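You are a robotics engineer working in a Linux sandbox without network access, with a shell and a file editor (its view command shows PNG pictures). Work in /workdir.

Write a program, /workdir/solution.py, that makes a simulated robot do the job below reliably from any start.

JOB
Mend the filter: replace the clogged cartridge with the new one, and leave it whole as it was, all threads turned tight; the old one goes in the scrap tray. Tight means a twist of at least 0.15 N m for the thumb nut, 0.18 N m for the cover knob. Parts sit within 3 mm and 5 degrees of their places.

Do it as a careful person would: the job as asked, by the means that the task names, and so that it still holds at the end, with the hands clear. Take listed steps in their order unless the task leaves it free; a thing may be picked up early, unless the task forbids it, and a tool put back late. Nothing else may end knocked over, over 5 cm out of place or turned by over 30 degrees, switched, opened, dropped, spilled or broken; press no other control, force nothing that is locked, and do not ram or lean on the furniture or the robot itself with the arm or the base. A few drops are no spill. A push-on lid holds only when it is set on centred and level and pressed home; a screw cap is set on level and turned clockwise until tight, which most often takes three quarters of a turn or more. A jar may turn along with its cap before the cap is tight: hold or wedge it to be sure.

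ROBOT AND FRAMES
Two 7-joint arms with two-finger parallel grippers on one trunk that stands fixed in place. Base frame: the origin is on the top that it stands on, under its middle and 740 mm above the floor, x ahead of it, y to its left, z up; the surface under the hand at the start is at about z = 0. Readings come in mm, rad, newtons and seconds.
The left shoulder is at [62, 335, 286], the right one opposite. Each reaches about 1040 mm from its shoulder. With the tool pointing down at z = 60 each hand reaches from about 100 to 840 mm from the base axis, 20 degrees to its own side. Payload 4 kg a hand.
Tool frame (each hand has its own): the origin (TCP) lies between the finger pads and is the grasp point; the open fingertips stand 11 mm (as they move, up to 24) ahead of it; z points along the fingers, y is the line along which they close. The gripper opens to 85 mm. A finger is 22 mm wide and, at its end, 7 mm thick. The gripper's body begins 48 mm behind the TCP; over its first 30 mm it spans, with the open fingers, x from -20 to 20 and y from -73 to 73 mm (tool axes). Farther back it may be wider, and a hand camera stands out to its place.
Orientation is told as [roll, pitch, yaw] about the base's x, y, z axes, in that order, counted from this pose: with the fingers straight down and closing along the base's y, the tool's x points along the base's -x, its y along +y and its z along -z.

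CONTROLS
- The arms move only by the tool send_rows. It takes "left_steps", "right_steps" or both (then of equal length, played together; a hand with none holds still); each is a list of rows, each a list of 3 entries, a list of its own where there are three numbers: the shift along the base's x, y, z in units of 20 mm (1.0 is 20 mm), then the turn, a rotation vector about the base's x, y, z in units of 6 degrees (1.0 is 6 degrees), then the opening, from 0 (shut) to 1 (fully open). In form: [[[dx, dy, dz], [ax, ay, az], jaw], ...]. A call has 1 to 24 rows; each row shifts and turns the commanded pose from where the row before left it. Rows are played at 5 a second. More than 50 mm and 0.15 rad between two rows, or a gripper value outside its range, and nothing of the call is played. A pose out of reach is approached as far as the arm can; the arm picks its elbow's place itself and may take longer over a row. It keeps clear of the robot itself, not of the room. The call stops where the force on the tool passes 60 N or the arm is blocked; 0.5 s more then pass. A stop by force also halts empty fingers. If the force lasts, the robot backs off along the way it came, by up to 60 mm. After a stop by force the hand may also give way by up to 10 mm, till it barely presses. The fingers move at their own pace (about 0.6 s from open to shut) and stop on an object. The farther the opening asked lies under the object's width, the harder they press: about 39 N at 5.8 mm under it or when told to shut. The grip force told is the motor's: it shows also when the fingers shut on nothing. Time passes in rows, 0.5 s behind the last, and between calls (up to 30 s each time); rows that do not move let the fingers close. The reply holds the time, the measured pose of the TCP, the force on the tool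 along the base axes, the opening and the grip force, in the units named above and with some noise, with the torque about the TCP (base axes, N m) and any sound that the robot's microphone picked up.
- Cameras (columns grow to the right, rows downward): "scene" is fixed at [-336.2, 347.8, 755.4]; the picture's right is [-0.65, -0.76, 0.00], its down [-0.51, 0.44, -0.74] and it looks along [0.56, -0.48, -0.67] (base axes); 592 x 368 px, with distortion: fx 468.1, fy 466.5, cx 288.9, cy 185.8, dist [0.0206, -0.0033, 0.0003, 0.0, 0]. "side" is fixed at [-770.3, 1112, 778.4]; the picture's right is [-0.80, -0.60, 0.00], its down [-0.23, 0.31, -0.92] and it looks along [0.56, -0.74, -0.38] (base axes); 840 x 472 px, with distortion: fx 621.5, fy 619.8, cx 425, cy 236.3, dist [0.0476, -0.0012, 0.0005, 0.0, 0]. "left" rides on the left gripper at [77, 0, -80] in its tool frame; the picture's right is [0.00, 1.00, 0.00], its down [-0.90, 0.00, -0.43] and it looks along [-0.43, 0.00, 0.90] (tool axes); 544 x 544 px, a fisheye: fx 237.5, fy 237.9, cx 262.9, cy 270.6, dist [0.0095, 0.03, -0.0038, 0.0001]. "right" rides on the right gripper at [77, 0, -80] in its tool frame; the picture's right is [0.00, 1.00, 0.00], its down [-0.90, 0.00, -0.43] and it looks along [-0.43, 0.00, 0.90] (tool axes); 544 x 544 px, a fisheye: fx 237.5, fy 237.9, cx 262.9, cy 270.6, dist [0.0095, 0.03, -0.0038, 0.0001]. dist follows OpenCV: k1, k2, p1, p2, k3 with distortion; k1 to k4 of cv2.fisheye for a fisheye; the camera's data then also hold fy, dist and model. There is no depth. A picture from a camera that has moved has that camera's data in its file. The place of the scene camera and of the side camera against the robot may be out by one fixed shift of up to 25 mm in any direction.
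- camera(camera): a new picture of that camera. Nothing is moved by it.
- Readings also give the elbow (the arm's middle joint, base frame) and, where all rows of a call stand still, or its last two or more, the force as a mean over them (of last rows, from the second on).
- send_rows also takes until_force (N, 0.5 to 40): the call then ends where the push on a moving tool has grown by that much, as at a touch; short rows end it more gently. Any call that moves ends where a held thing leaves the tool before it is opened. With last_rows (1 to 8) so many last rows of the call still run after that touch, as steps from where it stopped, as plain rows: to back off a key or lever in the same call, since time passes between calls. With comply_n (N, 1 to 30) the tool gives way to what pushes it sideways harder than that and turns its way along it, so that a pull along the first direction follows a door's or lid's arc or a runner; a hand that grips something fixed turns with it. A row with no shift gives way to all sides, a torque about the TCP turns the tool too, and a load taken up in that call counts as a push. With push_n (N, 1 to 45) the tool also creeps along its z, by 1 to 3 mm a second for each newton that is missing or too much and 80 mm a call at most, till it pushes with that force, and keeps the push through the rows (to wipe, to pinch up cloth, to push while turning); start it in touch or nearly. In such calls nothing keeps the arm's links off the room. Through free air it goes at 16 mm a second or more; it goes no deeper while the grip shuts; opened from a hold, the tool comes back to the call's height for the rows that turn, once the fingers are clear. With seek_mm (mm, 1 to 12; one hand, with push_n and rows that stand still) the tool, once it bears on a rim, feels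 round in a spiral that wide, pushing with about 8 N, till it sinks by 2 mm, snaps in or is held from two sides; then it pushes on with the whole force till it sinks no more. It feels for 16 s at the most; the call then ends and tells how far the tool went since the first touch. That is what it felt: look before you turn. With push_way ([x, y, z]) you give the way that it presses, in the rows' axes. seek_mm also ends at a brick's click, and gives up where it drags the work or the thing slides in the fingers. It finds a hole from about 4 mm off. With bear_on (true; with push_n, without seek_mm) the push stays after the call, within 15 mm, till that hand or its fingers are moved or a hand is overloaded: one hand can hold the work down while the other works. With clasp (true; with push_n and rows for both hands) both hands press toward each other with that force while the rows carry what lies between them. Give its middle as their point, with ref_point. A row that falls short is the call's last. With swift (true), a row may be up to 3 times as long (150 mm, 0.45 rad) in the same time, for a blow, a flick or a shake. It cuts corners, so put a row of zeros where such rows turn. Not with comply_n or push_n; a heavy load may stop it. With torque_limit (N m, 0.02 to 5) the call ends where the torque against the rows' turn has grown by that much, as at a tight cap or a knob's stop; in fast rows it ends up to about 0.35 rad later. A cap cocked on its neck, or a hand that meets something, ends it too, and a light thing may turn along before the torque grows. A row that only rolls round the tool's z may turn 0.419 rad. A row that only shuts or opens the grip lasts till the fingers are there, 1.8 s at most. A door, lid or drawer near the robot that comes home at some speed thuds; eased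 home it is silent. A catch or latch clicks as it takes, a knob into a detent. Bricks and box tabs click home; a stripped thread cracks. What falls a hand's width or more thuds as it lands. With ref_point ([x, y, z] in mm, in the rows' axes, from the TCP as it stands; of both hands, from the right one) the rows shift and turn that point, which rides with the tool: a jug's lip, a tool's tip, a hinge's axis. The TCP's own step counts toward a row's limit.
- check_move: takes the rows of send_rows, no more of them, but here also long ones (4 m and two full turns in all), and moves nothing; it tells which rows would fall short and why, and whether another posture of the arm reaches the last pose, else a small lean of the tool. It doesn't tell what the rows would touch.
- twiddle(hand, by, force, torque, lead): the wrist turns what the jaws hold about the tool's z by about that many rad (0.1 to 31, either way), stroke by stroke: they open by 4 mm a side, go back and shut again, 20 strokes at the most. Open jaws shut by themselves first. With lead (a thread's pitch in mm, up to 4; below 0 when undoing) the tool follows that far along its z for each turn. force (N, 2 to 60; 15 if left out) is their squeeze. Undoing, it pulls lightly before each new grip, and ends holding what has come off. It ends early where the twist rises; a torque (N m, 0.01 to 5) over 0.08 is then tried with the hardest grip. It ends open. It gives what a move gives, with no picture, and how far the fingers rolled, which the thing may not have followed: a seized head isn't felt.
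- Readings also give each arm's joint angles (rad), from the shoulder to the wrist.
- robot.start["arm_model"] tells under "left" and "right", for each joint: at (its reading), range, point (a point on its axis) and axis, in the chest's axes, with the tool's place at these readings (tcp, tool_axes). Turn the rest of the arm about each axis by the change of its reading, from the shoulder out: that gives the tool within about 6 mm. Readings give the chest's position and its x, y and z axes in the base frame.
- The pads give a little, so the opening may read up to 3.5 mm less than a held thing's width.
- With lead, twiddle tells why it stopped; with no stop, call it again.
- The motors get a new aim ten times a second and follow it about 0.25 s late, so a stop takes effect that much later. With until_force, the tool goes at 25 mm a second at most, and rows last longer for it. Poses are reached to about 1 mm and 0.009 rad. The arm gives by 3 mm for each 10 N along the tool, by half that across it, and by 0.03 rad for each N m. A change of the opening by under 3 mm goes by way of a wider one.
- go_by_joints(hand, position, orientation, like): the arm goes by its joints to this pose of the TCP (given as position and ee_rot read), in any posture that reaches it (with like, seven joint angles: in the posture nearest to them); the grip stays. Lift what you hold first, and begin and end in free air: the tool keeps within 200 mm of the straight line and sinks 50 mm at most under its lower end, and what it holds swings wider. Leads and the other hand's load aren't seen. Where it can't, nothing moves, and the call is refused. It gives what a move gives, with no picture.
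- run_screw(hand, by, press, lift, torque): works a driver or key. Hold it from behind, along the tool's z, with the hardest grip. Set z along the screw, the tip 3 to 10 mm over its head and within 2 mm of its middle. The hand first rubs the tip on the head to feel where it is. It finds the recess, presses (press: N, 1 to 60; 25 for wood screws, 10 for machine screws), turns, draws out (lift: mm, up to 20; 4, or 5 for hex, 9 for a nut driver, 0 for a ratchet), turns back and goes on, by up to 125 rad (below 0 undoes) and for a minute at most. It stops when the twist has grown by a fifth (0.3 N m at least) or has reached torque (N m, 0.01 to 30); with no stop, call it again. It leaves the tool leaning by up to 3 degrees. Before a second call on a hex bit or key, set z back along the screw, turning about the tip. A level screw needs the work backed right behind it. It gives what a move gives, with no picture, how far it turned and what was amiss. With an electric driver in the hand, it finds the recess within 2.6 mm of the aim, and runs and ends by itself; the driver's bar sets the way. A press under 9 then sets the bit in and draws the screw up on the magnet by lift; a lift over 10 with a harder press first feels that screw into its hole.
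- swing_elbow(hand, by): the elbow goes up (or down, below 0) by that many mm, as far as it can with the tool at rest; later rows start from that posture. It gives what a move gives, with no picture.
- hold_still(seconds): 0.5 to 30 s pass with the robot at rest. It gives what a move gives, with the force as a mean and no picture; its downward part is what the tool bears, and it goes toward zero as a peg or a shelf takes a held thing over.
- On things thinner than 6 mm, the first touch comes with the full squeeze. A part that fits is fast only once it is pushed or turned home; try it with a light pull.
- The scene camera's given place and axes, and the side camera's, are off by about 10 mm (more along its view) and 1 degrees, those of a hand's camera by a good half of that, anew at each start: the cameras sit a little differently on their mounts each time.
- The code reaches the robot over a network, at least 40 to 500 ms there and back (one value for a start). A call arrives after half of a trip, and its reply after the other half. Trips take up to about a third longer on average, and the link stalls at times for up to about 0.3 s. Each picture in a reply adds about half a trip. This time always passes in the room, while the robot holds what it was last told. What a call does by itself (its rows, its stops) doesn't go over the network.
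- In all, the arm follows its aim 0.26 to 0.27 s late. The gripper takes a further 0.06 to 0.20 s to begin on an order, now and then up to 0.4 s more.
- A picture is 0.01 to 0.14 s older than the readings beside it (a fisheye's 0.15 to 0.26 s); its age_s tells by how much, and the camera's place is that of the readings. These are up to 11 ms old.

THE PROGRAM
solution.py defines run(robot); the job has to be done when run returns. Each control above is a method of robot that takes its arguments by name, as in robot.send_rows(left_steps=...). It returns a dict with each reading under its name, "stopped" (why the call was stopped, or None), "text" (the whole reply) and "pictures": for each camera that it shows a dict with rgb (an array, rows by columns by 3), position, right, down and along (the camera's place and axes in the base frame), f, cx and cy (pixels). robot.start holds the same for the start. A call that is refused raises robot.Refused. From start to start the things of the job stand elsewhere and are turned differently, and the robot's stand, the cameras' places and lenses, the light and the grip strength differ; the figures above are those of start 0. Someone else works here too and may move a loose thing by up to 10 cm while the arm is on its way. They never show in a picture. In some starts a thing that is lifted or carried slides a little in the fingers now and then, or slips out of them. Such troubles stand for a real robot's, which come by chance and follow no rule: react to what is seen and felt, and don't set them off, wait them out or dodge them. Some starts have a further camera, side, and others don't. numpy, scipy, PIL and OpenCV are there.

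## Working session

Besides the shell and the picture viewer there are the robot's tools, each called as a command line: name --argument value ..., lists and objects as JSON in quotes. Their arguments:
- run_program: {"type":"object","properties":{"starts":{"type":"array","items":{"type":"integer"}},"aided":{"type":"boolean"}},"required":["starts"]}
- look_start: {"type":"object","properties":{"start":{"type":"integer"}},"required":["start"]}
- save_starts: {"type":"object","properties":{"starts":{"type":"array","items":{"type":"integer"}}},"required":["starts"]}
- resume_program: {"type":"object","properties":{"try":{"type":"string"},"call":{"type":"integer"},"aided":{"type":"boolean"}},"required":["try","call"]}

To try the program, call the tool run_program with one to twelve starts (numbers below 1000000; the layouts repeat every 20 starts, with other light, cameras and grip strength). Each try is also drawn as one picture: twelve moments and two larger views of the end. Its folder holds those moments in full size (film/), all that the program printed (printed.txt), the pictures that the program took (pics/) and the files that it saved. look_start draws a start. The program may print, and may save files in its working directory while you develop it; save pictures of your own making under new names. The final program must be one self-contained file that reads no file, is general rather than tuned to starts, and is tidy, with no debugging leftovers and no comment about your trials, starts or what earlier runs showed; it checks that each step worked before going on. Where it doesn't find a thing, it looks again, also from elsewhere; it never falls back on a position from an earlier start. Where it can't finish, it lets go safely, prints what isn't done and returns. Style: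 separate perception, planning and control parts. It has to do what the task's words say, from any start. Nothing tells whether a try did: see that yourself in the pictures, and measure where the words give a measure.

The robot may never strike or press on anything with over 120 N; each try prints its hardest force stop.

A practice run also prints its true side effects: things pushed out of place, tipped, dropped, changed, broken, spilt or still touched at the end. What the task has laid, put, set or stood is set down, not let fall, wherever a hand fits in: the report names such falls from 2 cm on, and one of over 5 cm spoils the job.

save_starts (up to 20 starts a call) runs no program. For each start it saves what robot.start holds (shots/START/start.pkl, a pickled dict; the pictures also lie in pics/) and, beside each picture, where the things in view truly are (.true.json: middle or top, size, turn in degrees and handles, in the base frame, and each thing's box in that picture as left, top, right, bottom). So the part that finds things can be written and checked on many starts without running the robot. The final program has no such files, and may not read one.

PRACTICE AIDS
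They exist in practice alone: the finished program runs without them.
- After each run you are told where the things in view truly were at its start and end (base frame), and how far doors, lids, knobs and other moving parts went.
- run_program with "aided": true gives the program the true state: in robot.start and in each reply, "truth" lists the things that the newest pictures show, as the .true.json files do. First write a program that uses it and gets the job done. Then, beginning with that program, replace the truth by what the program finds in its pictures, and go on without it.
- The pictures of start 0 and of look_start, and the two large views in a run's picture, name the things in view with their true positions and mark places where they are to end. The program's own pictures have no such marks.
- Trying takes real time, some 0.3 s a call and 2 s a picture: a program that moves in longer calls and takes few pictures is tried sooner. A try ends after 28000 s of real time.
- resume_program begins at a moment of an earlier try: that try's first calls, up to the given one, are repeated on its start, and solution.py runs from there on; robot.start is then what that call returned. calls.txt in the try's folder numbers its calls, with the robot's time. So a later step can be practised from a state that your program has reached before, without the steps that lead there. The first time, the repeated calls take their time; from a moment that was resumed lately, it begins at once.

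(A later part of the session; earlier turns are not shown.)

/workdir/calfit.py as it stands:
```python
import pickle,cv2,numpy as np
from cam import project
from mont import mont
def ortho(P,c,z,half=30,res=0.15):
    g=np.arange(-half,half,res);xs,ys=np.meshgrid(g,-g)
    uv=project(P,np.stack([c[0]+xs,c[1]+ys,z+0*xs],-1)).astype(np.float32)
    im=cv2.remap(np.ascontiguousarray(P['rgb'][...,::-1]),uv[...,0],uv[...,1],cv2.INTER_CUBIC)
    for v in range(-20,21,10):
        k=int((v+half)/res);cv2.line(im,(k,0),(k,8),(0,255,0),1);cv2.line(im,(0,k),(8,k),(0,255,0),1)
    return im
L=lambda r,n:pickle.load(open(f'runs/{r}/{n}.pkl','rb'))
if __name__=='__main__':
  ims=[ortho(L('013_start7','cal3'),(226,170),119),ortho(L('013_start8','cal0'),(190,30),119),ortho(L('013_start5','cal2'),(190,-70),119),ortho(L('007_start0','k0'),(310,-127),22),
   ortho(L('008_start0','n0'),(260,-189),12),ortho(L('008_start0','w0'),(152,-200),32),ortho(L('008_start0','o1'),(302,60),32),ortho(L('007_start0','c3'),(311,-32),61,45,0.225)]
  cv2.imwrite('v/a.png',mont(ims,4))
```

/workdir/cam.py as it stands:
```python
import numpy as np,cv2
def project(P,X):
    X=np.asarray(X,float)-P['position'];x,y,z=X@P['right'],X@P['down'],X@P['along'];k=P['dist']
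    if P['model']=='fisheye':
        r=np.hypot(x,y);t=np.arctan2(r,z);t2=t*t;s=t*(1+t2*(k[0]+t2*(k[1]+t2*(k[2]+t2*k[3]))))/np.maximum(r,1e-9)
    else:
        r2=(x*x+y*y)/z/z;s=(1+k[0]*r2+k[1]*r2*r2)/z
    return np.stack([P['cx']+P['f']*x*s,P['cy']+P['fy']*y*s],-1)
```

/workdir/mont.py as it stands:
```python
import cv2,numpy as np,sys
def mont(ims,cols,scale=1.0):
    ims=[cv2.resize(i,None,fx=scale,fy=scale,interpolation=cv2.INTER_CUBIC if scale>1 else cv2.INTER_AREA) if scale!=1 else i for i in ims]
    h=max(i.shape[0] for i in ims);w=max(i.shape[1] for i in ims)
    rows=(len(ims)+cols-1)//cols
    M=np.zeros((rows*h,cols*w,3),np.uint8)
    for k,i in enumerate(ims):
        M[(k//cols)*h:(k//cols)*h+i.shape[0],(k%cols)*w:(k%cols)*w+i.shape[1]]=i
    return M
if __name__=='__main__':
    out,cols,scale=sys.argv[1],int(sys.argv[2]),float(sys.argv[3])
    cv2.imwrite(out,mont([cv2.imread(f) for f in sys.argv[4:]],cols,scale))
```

run_program --starts '[30,31,32,33,34,35,36,37,38,39]' --aided true

```text
start 30: the program ran to its end; ended at 18 s after 5 calls; force stops 0; side effects: none; picture: runs/015_start30/film.png
truly, at the start (base frame, mm): new cartridge middle [299.0, 73.0, 16.0], turned 175.0 degrees; filter cover middle [190.0, 80.0, 67.0], turned -90.0 degrees; thumb nut middle [190.0, 80.0, 80.0], turned -90.0 degrees; cover knob middle [190.0, 80.0, 108.0], turned -90.0 degrees; clogged cartridge middle [190.0, 80.0, 58.0], turned -90.0 degrees; vac scrap top [192.0, 317.0, 4.0], turned -74.0 degrees; filter leaflet middle [506.0, 145.0, 133.0], turned -70.0 degrees; thread sealant tin middle [605.0, 540.0, 38.0], turned -76.0 degrees
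truly, at the end (base frame, mm): new cartridge middle [299.0, 73.0, 16.0], turned 175.0 degrees; filter cover middle [190.0, 80.0, 67.0], turned -90.0 degrees; thumb nut middle [190.0, 80.0, 80.0], turned -90.0 degrees; cover knob middle [190.0, 80.0, 108.0], turned -90.0 degrees; clogged cartridge middle [190.0, 80.0, 58.0], turned -90.0 degrees; vac scrap top [192.0, 317.0, 4.0], turned -74.0 degrees; filter leaflet middle [506.0, 145.0, 133.0], turned -70.0 degrees; scrap tray middle [192.0, 317.0, 18.0], turned -74.0 degrees

start 31: the program ran to its end; ended at 19 s after 5 calls; force stops 0; side effects: none; picture: runs/015_start31/film.png
truly, at the start (base frame, mm): new cartridge middle [222.0, 115.0, 16.0], turned -136.0 degrees; filter cover middle [297.0, 240.0, 67.0], turned -135.0 degrees; thumb nut middle [297.0, 240.0, 80.0], turned -135.0 degrees; cover knob middle [297.0, 240.0, 108.0], turned -135.0 degrees; clogged cartridge middle [297.0, 240.0, 58.0], turned -135.0 degrees; vac scrap top [444.0, 461.0, 4.0], turned -114.0 degrees; filter leaflet middle [459.0, -34.0, 133.0], turned -124.0 degrees; scrap tray middle [444.0, 461.0, 18.0], turned -114.0 degrees
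truly, at the end (base frame, mm): new cartridge middle [222.0, 115.0, 16.0], turned -136.0 degrees; filter cover middle [297.0, 240.0, 67.0], turned -135.0 degrees; thumb nut middle [297.0, 240.0, 80.0], turned -135.0 degrees; cover knob middle [297.0, 240.0, 108.0], turned -135.0 degrees; clogged cartridge middle [297.0, 240.0, 58.0], turned -135.0 degrees; vac scrap top [444.0, 461.0, 4.0], turned -114.0 degrees; filter leaflet middle [459.0, -34.0, 133.0], turned -124.0 degrees

start 32: the program ran to its end; ended at 18 s after 5 calls; force stops 0; side effects: none; picture: runs/015_start32/film.png
truly, at the start (base frame, mm): new cartridge middle [267.0, -226.0, 16.0], turned 36.0 degrees; filter cover middle [190.0, -170.0, 67.0], turned -90.0 degrees; thumb nut middle [190.0, -170.0, 80.0], turned -90.0 degrees; cover knob middle [190.0, -170.0, 108.0], turned -90.0 degrees; clogged cartridge middle [190.0, -170.0, 58.0], turned -90.0 degrees; vac scrap top [188.0, 78.0, 4.0], turned -69.0 degrees; filter leaflet middle [529.0, -306.0, 133.0], turned -98.0 degrees
truly, at the end (base frame, mm): new cartridge middle [267.0, -226.0, 16.0], turned 36.0 degrees; filter cover middle [190.0, -170.0, 67.0], turned -90.0 degrees; thumb nut middle [190.0, -170.0, 80.0], turned -90.0 degrees; cover knob middle [190.0, -170.0, 108.0], turned -90.0 degrees; clogged cartridge middle [190.0, -170.0, 58.0], turned -90.0 degrees; vac scrap top [188.0, 78.0, 4.0], turned -69.0 degrees; scrap tray middle [188.0, 78.0, 18.0], turned -69.0 degrees; filter leaflet middle [529.0, -306.0, 133.0], turned -98.0 degrees

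start 33: the program ran to its end; ended at 17 s after 5 calls; force stops 0; side effects: none; picture: runs/015_start33/film.png
truly, at the start (base frame, mm): new cartridge middle [172.0, 233.0, 16.0], turned 28.0 degrees; filter cover middle [297.0, 240.0, 67.0], turned -135.0 degrees; thumb nut middle [297.0, 240.0, 80.0], turned -135.0 degrees; cover knob middle [297.0, 240.0, 108.0], turned -135.0 degrees; clogged cartridge middle [297.0, 240.0, 58.0], turned -135.0 degrees; vac scrap top [336.0, 453.0, 4.0], turned -135.0 degrees; filter leaflet middle [454.0, 100.0, 133.0], turned -128.0 degrees; scrap tray middle [336.0, 453.0, 18.0], turned -135.0 degrees
truly, at the end (base frame, mm): new cartridge middle [172.0, 233.0, 16.0], turned 28.0 degrees; filter cover middle [297.0, 240.0, 67.0], turned -135.0 degrees; thumb nut middle [297.0, 240.0, 80.0], turned -135.0 degrees; cover knob middle [297.0, 240.0, 108.0], turned -135.0 degrees; clogged cartridge middle [297.0, 240.0, 58.0], turned -135.0 degrees; vac scrap top [336.0, 453.0, 4.0], turned -135.0 degrees; filter leaflet middle [454.0, 100.0, 133.0], turned -128.0 degrees

start 34: the program ran to its end; ended at 18 s after 5 calls; force stops 0; side effects: none; picture: runs/015_start34/film.png
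truly, at the start (base frame, mm): new cartridge middle [212.0, -187.0, 16.0], turned -38.0 degrees; filter cover middle [240.0, 80.0, 67.0], turned -90.0 degrees; thumb nut middle [240.0, 80.0, 80.0], turned -90.0 degrees; cover knob middle [240.0, 80.0, 108.0], turned -90.0 degrees; clogged cartridge middle [240.0, 80.0, 58.0], turned -90.0 degrees; vac scrap top [296.0, 310.0, 4.0], turned -79.0 degrees; filter leaflet middle [494.0, 56.0, 133.0], turned -94.0 degrees; thread sealant tin middle [655.0, 540.0, 38.0], turned -76.0 degrees; scrap tray middle [296.0, 310.0, 18.0], turned -79.0 degrees
truly, at the end (base frame, mm): new cartridge middle [212.0, -187.0, 16.0], turned -38.0 degrees; filter cover middle [240.0, 80.0, 67.0], turned -90.0 degrees; thumb nut middle [240.0, 80.0, 80.0], turned -90.0 degrees; cover knob middle [240.0, 80.0, 108.0], turned -90.0 degrees; clogged cartridge middle [240.0, 80.0, 58.0], turned -90.0 degrees; vac scrap top [296.0, 310.0, 4.0], turned -79.0 degrees; filter leaflet middle [494.0, 56.0, 133.0], turned -94.0 degrees; scrap tray middle [296.0, 310.0, 18.0], turned -79.0 degrees

start 35: the program ran to its end; ended at 18 s after 5 calls; force stops 0; side effects: none; picture: runs/015_start35/film.png
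truly, at the start (base frame, mm): new cartridge middle [31.0, 103.0, 16.0], turned -90.0 degrees; filter cover middle [297.0, 240.0, 67.0], turned -135.0 degrees; thumb nut middle [297.0, 240.0, 80.0], turned -135.0 degrees; cover knob middle [297.0, 240.0, 108.0], turned -135.0 degrees; clogged cartridge middle [297.0, 240.0, 58.0], turned -135.0 degrees; vac scrap top [379.0, 433.0, 4.0], turned -169.0 degrees; filter leaflet middle [539.0, 18.0, 133.0], turned -128.0 degrees; scrap tray middle [379.0, 433.0, 18.0], turned -169.0 degrees
truly, at the end (base frame, mm): new cartridge middle [31.0, 103.0, 16.0], turned -90.0 degrees; filter cover middle [297.0, 240.0, 67.0], turned -135.0 degrees; thumb nut middle [297.0, 240.0, 80.0], turned -135.0 degrees; cover knob middle [297.0, 240.0, 108.0], turned -135.0 degrees; clogged cartridge middle [297.0, 240.0, 58.0], turned -135.0 degrees; vac scrap top [379.0, 433.0, 4.0], turned -169.0 degrees

start 36: the program ran to its end; ended at 19 s after 5 calls; force stops 0; side effects: none; picture: runs/015_start36/film.png
truly, at the start (base frame, mm): new cartridge middle [358.0, -156.0, 16.0], turned -94.0 degrees; filter cover middle [255.0, -198.0, 67.0], turned -45.0 degrees; thumb nut middle [255.0, -198.0, 80.0], turned -45.0 degrees; cover knob middle [255.0, -198.0, 108.0], turned -45.0 degrees; clogged cartridge middle [255.0, -198.0, 58.0], turned -45.0 degrees; vac scrap top [151.0, 50.0, 4.0], turned -59.0 degrees; filter leaflet middle [523.0, -93.0, 133.0], turned -44.0 degrees; scrap tray middle [151.0, 50.0, 18.0], turned -59.0 degrees
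truly, at the end (base frame, mm): new cartridge middle [358.0, -156.0, 16.0], turned -94.0 degrees; filter cover middle [255.0, -198.0, 67.0], turned -45.0 degrees; thumb nut middle [255.0, -198.0, 80.0], turned -45.0 degrees; cover knob middle [255.0, -198.0, 108.0], turned -45.0 degrees; clogged cartridge middle [255.0, -198.0, 58.0], turned -45.0 degrees; vac scrap top [151.0, 50.0, 4.0], turned -59.0 degrees; scrap tray middle [151.0, 50.0, 18.0], turned -59.0 degrees; filter leaflet middle [523.0, -93.0, 133.0], turned -44.0 degrees; thread sealant tin middle [223.0, 421.0, 38.0], turned -31.0 degrees

start 37: the program ran to its end; ended at 17 s after 5 calls; force stops 0; side effects: none; picture: runs/015_start37/film.png
truly, at the start (base frame, mm): new cartridge middle [37.0, 140.0, 16.0], turned 32.0 degrees; filter cover middle [297.0, 240.0, 67.0], turned -135.0 degrees; thumb nut middle [297.0, 240.0, 80.0], turned -135.0 degrees; cover knob middle [297.0, 240.0, 108.0], turned -135.0 degrees; clogged cartridge middle [297.0, 240.0, 58.0], turned -135.0 degrees; vac scrap top [412.0, 478.0, 4.0], turned -110.0 degrees; filter leaflet middle [455.0, 97.0, 133.0], turned -137.0 degrees; scrap tray middle [412.0, 478.0, 18.0], turned -110.0 degrees
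truly, at the end (base frame, mm): new cartridge middle [37.0, 140.0, 16.0], turned 32.0 degrees; filter cover middle [297.0, 240.0, 67.0], turned -135.0 degrees; thumb nut middle [297.0, 240.0, 80.0], turned -135.0 degrees; cover knob middle [297.0, 240.0, 108.0], turned -135.0 degrees; clogged cartridge middle [297.0, 240.0, 58.0], turned -135.0 degrees; vac scrap top [412.0, 478.0, 4.0], turned -110.0 degrees; filter leaflet middle [455.0, 97.0, 133.0], turned -137.0 degrees

start 38: the program ran to its end; ended at 19 s after 5 calls; force stops 0; side effects: none; picture: runs/015_start38/film.png
truly, at the start (base frame, mm): new cartridge middle [178.0, -211.0, 16.0], turned -22.0 degrees; filter cover middle [190.0, -70.0, 67.0], turned -90.0 degrees; thumb nut middle [190.0, -70.0, 80.0], turned -90.0 degrees; cover knob middle [190.0, -70.0, 108.0], turned -90.0 degrees; clogged cartridge middle [190.0, -70.0, 58.0], turned -90.0 degrees; vac scrap top [197.0, 160.0, 4.0], turned -124.0 degrees; filter leaflet middle [506.0, 32.0, 133.0], turned -99.0 degrees; scrap tray middle [197.0, 160.0, 18.0], turned -124.0 degrees
truly, at the end (base frame, mm): new cartridge middle [178.0, -211.0, 16.0], turned -22.0 degrees; filter cover middle [190.0, -70.0, 67.0], turned -90.0 degrees; thumb nut middle [190.0, -70.0, 80.0], turned -90.0 degrees; cover knob middle [190.0, -70.0, 108.0], turned -90.0 degrees; clogged cartridge middle [190.0, -70.0, 58.0], turned -90.0 degrees; vac scrap top [197.0, 160.0, 4.0], turned -124.0 degrees; scrap tray middle [197.0, 160.0, 18.0], turned -124.0 degrees; filter leaflet middle [506.0, 32.0, 133.0], turned -99.0 degrees

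start 39: the program ran to its end; ended at 17 s after 5 calls; force stops 0; side effects: none; picture: runs/015_start39/film.png
truly, at the start (base frame, mm): new cartridge middle [245.0, 90.0, 16.0], turned -106.0 degrees; filter cover middle [297.0, 240.0, 67.0], turned -135.0 degrees; thumb nut middle [297.0, 240.0, 80.0], turned -135.0 degrees; cover knob middle [297.0, 240.0, 108.0], turned -135.0 degrees; clogged cartridge middle [297.0, 240.0, 58.0], turned -135.0 degrees; vac scrap top [418.0, 328.0, 4.0], turned -142.0 degrees; filter leaflet middle [391.0, -22.0, 133.0], turned -144.0 degrees; scrap tray middle [418.0, 328.0, 18.0], turned -142.0 degrees
truly, at the end (base frame, mm): new cartridge middle [245.0, 90.0, 16.0], turned -106.0 degrees; filter cover middle [297.0, 240.0, 67.0], turned -135.0 degrees; thumb nut middle [297.0, 240.0, 80.0], turned -135.0 degrees; cover knob middle [297.0, 240.0, 108.0], turned -135.0 degrees; clogged cartridge middle [297.0, 240.0, 58.0], turned -135.0 degrees; vac scrap top [418.0, 328.0, 4.0], turned -142.0 degrees; filter leaflet middle [391.0, -22.0, 133.0], turned -144.0 degrees
```

```bash
mkdir -p /workdir/src && cd /workdir && cat > data.py <<'EOF'
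import pickle,glob,numpy as np,cv2
def sv(s):
    d=glob.glob(f'runs/01[45]_start{s}')[0]
    V={k:pickle.load(open(f'{d}/sv_{k}.pkl','rb')) for k in('left','right')}
    st=pickle.load(open(f'{d}/start.pkl','rb'))
    T={}
    for t in st['truth']+V['left']['truth']+V['right']['truth']: T[t['name']]=t
    return V,T,st
EOF
cat > t1.py <<'EOF'
from data import *
from cam import project
from mont import mont
def feat(rgb):
    L=np.log(cv2.GaussianBlur(rgb.astype(np.float32),(0,0),0.6)+8)
    return np.dstack([L.mean(2),L[...,0]-L[...,1],L[...,1]-L[...,2]])
def samp(F,uv):
    uv=uv.reshape(1,-1,2).astype(np.float32);return cv2.remap(F,uv[...,0],uv[...,1],cv2.INTER_LINEAR)[0]
ims=[]
for s in range(20,40):
    V,T,_=sv(s)
    out=''
    for k,P in V.items():
        F=feat(P['rgb'])
        g=np.mgrid[60:400:10,-280:280:10].reshape(2,-1).T;X=np.c_[g,0*g[:,0]]
        S=samp(F,project(P,X));m=np.median(S,0)
        def ring(c,r,z):
            a=np.linspace(0,6.28,24);return np.median(samp(F,project(P,np.c_[c[0]+r*np.cos(a),c[1]+r*np.sin(a),z+0*a])),0)-m
        f=lambda v:'%5.2f %5.2f %5.2f|'%tuple(v)
        print(s,k[0],f(m),f(ring(T['cover knob']['centre'],9,119)),f(ring(T['new cartridge']['centre'],12,32)),f(ring(T['vac scrap']['top'],25,4)),f(ring(T['cover knob']['centre'],38,20)))
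        D=F-m
        if s<26: ims.append(np.clip(np.dstack([D[...,2]*-400+128,D[...,0]*100+128,D[...,1]*400+128]),0,255).astype(np.uint8))
cv2.imwrite('v/a.png',mont(ims,4,0.85))
EOF
python3 t1.py
```

```text
20 l  4.87  0.13  0.25| -0.32  0.80  0.13|  0.01 -0.10 -0.15| -0.28  0.96 -0.03| -0.63 -0.12 -0.22|
20 r  4.87  0.13  0.24| -0.11  0.75  0.01|  0.60 -0.11 -0.21| -0.55  1.22  0.08| -0.35 -0.13 -0.25|
21 l  4.95  0.08  0.20|  0.01  0.61 -0.03|  0.57 -0.08 -0.19|  0.04  0.67 -0.09| -0.03 -0.11 -0.24|
21 r  5.02  0.07  0.16| -0.06  0.59 -0.00|  0.22 -0.07 -0.15| -2.91 -0.06 -0.16| -0.83 -0.12 -0.22|
22 l  4.97  0.09  0.13| -0.16  0.19 -0.06| -0.03 -0.03 -0.06| -0.16  0.81 -0.04| -0.16 -0.09 -0.21|
22 r  5.03  0.04  0.09| -0.04  0.29  0.00| -0.08 -0.05 -0.08| -2.71  0.48 -0.05| -0.28 -0.12 -0.21|
23 l  4.95  0.14  0.19| -0.71  0.86  0.05| -0.16 -0.05 -0.11| -0.42  1.06  0.00| -0.87 -0.11 -0.25|
23 r  4.86  0.13  0.19| -0.39  0.99  0.12|  0.54 -0.12 -0.18| -0.07  0.65 -0.09| -0.65 -0.10 -0.22|
24 l  4.93  0.09  0.20| -0.04  0.59 -0.01|  0.28 -0.11 -0.20|  0.10  0.57 -0.11| -0.51 -0.12 -0.26|
24 r  4.85  0.12  0.18| -0.04  0.27 -0.07| -0.31 -0.08 -0.15| -2.76 -0.12 -0.18| -0.68 -0.10 -0.20|
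25 l  4.86  0.15  0.18| -0.30  0.93  0.18|  0.56 -0.12 -0.17| -0.23  0.90 -0.06| -0.93 -0.12 -0.27|
25 r  5.11  0.15  0.17| -0.09  0.58 -0.01|  0.46 -0.15 -0.17| -0.29  0.91 -0.05| -0.58 -0.15 -0.27|
26 l  4.95  0.10  0.16| -0.13  0.75  0.01|  0.32 -0.08 -0.13| -0.27  0.95 -0.01| -0.34 -0.11 -0.23|
26 r  4.90  0.06  0.14|  0.05  0.44 -0.04|  0.42 -0.08 -0.13| -4.90 -0.06 -0.14| -0.58 -0.12 -0.25|
27 l  4.91  0.12  0.21| -0.26  0.63  0.13|  0.18 -0.10 -0.18|  0.05  0.56 -0.10| -0.30 -0.10 -0.23|
27 r  4.90  0.11  0.17| -0.10  0.52 -0.02| -0.14 -0.07 -0.13| -0.12  0.76 -0.03| -0.87 -0.10 -0.22|
28 l  4.80  0.09  0.19| -0.19  0.72  0.01|  0.27 -0.09 -0.17| -0.20  0.85 -0.09| -0.25 -0.13 -0.24|
28 r  4.99  0.06  0.17|  0.07  0.37 -0.06|  0.45 -0.08 -0.16| -0.26  0.88 -0.07| -0.57 -0.14 -0.25|
29 l  4.96  0.15  0.20| -0.16  0.77  0.04|  0.49 -0.10 -0.17| -0.07  0.69 -0.08| -0.40 -0.11 -0.25|
29 r  5.05  0.11  0.17| -0.01  0.08  0.01|  0.28 -0.09 -0.14| -0.21  0.79 -0.03| -0.36 -0.11 -0.23|
30 l  4.96  0.15  0.21| -0.04  0.31 -0.02|  0.04 -0.06 -0.13| -0.16  0.71 -0.08| -0.19 -0.11 -0.25|
30 r  4.99  0.18  0.22| -0.32  0.58  0.01|  0.43 -0.12 -0.18| -0.20  0.83 -0.03| -0.32 -0.10 -0.22|
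31 l  5.01  0.11  0.21| -0.08  0.61  0.00|  0.50 -0.11 -0.19| -0.20  0.83 -0.01| -0.07 -0.10 -0.23|
31 r  4.98  0.09  0.17| -0.54  0.85  0.10| -0.03 -0.08 -0.13| -4.98 -0.09 -0.17| -1.04 -0.09 -0.23|
32 l  4.96  0.11  0.21| -0.20  0.43  0.03|  0.17 -0.08 -0.14| -0.10  0.67 -0.07| -0.85 -0.12 -0.26|
32 r  5.09  0.13  0.19| -0.29  0.84  0.10|  0.34 -0.12 -0.17| -0.07  0.60 -0.08| -0.58 -0.10 -0.22|
33 l  4.95  0.16  0.24| -0.06  0.43 -0.03|  0.50 -0.12 -0.20| -0.02  0.58 -0.08| -0.20 -0.10 -0.24|
33 r  5.00  0.17  0.23|  0.02  0.18 -0.00|  0.32 -0.07 -0.13| -2.89 -0.17 -0.24| -0.25 -0.10 -0.21|
34 l  4.98  0.12  0.08| -0.17  0.75  0.01|  0.17 -0.08 -0.12| -0.16  0.79 -0.08| -0.28 -0.12 -0.27|
34 r  4.95  0.10  0.11| -0.13  0.56  0.01|  0.22 -0.09 -0.13| -0.27  0.92 -0.04| -0.37 -0.09 -0.19|
35 l  4.87  0.05  0.12| -0.05  0.24 -0.07|  0.33 -0.10 -0.15| -0.22  0.89 -0.10| -0.22 -0.16 -0.31|
35 r  4.88  0.14  0.15|  0.06  0.45 -0.05|  0.46 -0.10 -0.14| -2.78 -0.14 -0.15| -0.49 -0.11 -0.27|
36 l  4.98  0.17  0.21| -0.36  0.62  0.12|  0.06 -0.04 -0.10| -0.24  0.79 -0.07| -1.06 -0.11 -0.28|
36 r  4.91  0.06  0.14| -0.17  0.63 -0.01|  0.14 -0.09 -0.15| -0.31  0.91 -0.02| -0.35 -0.14 -0.27|
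37 l  4.82  0.06  0.11|  0.08  0.50 -0.06| -0.05 -0.08 -0.15|  0.02  0.79 -0.09| -0.23 -0.16 -0.29|
37 r  4.80  0.05  0.16|  0.32  0.03 -0.05|  0.13 -0.05 -0.10| -4.80 -0.05 -0.16| -0.12 -0.11 -0.21|
38 l  4.81  0.12  0.21| -0.11  0.10  0.35| -0.25 -0.07 -0.11| -0.15  0.82 -0.09| -1.04 -0.13 -0.26|
38 r  5.06  0.08  0.11| -0.09  0.46 -0.03|  0.07 -0.07 -0.10| -0.32  1.04  0.00| -0.65 -0.12 -0.25|
39 l  4.92  0.11  0.19| -0.09  0.59 -0.01|  0.40 -0.09 -0.17| -0.17  0.81 -0.05| -0.19 -0.11 -0.24|
39 r  4.80  0.08  0.17| -0.00  0.50 -0.03|  0.53 -0.08 -0.16| -2.68 -0.07 -0.17| -1.05 -0.10 -0.22|
```

View /workdir/v/a.png

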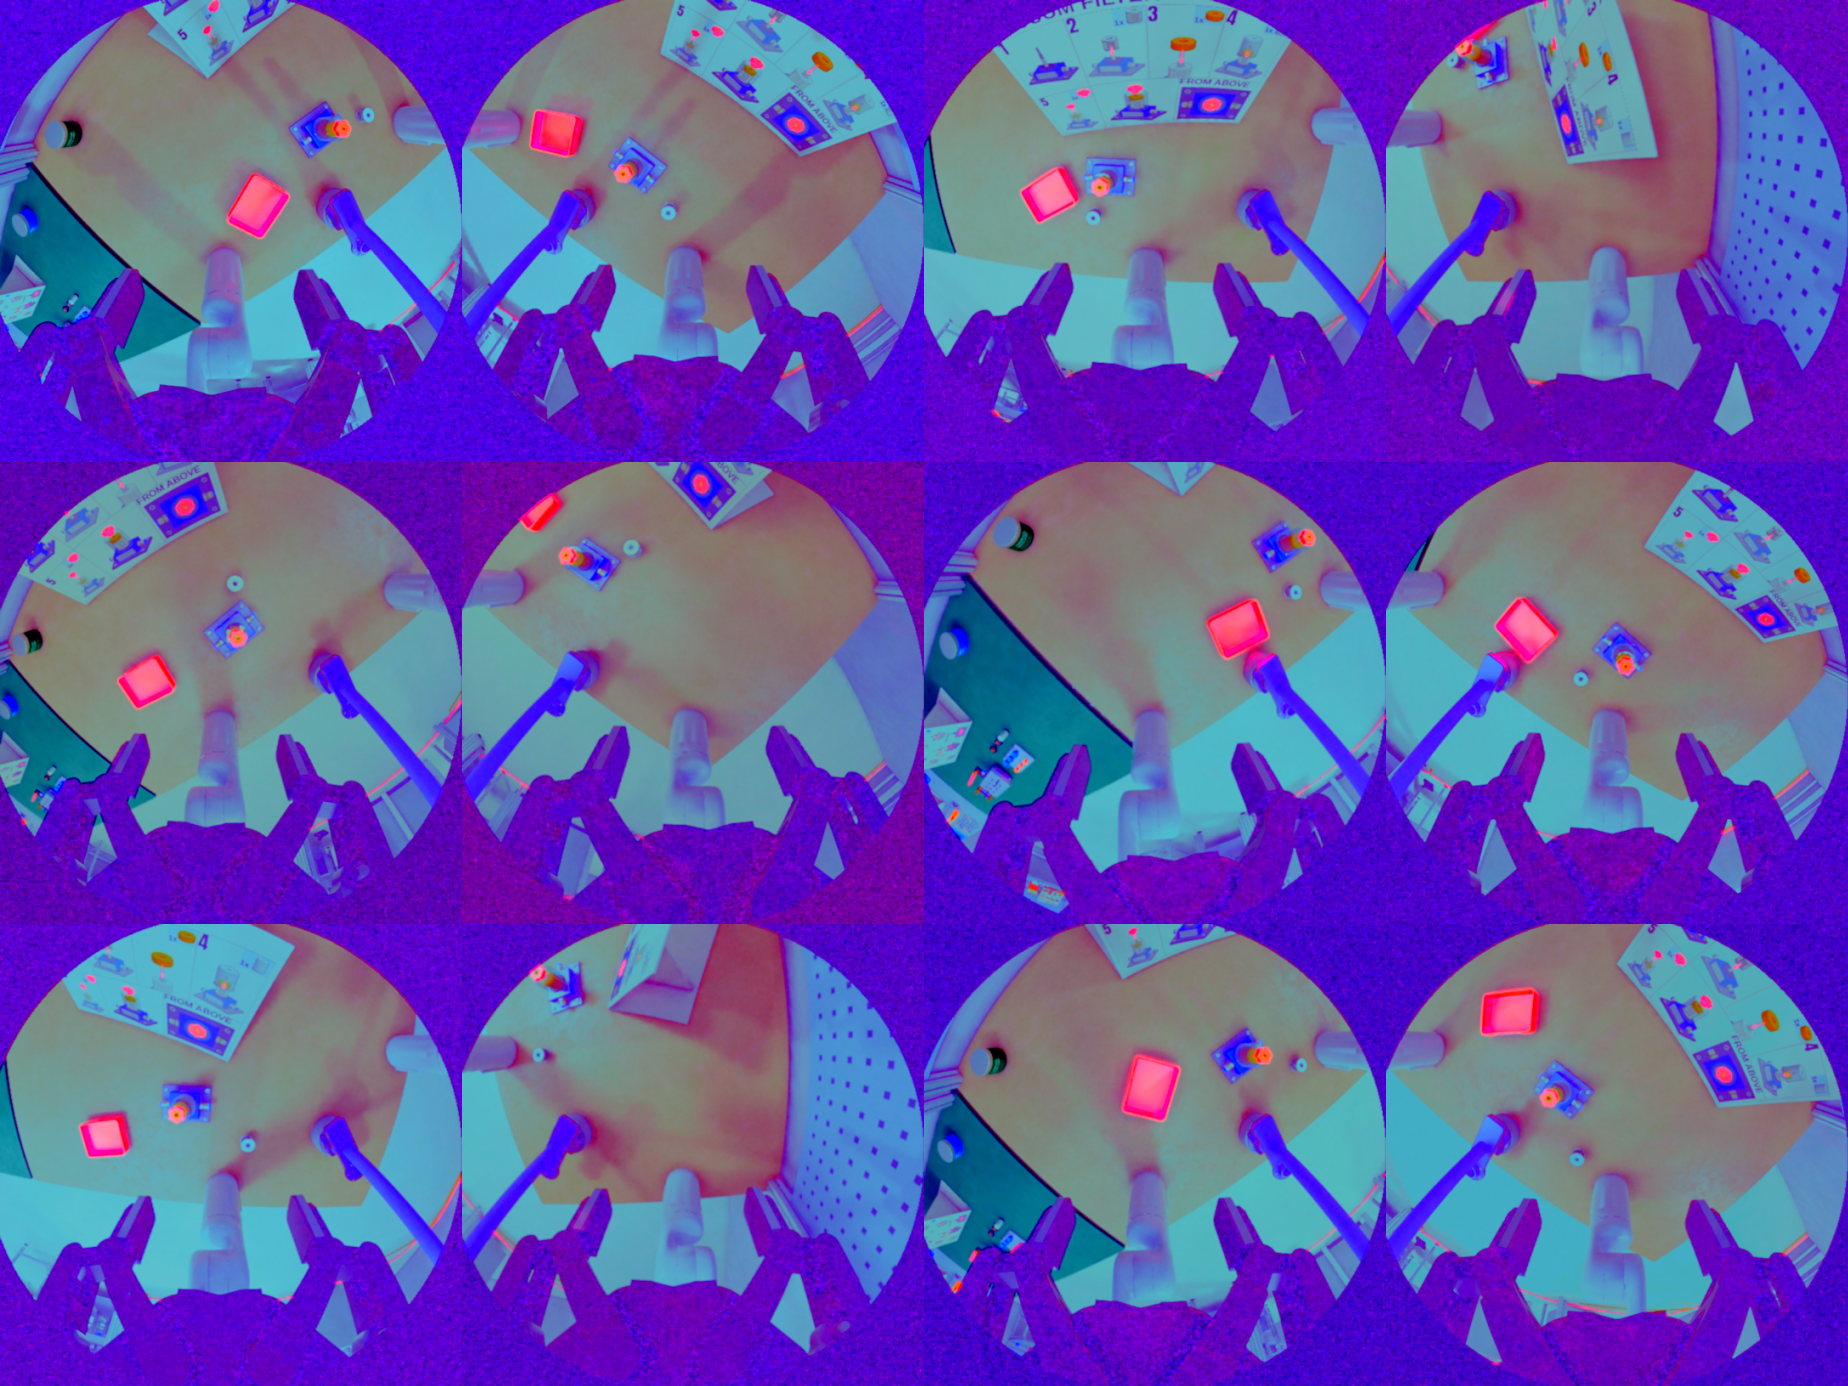

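```bash
cd /workdir && python3 - <<'EOF'
from calfit import *
def crop(P,c,z,n=70,sc=3):
    u=project(P,[c[0],c[1],z]).astype(int);im=np.ascontiguousarray(P['rgb'][...,::-1])[max(0,u[1]-n):u[1]+n,max(0,u[0]-n):u[0]+n]
    return cv2.resize(im,None,fx=sc,fy=sc,interpolation=cv2.INTER_CUBIC)
ims=[crop(L('013_start7','cal3'),(226,170),119),crop(L('013_start8','cal0'),(190,30),119),crop(L('007_start0','k0'),(310,-127),22),crop(L('008_start0','n0'),(260,-189),12),
 crop(L('008_start0','w0'),(152,-200),32),crop(L('008_start0','o1'),(302,60),32),crop(L('007_start0','c3'),(311,-32),40),crop(L('007_start0','c4'),(311,-32),40)]
for r,n in (('007_start0','k_hand'),('008_start0','n_hand'),('008_start0','w_hand'),('007_start0','c2')):
    P=L(r,n);ims.append(crop(P,P['tcp'],P['tcp'][2]-10,105,2))
cv2.imwrite('v/a.png',mont(ims,4))
for r,ns in (('007_start0','k_hand k0 c0 c1 c2 c3 c4 n0 n1'),('008_start0','n_hand n0 o0 o_hand o1 s0 s1 w0 w1 w2 w3 w_hand n2')):
    for n in ns.split(): print(n,L(r,n)['tcp'],end='; ')
EOF
```

```text
k_hand [189.7 -70.6 160.2]; k0 [ 307.7 -129.1  119.5]; c0 [190.3 -69.6 151.1]; c1 [189.7 -70.6  92.3]; c2 [189.9 -70.9 179.7]; c3 [310.2 -29.6 120.1]; c4 [308.9 -28.7 200.2]; n0 [191.  -71.1 149.7]; n1 [190.1 -69.9  98.5]; n_hand [189.9 -70.1 144.6]; n0 [ 258.4 -189.9   89.8]; o0 [189.9 -70.5  75.9]; o_hand [189.9 -70.  161.2]; o1 [297.4  61.8 128.8]; s0 [190.5 -70.8 134.6]; s1 [190.9 -68.5 100.6]; w0 [ 152.  -200.9   90.2]; w1 [ 153.2 -199.7   35.8]; w2 [191.1 -69.8 144.5]; w3 [192.8 -69.9 149.3]; w_hand [ 150.6 -199.8  162.8]; n2 [190.6 -70.1 132.8]; 
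```

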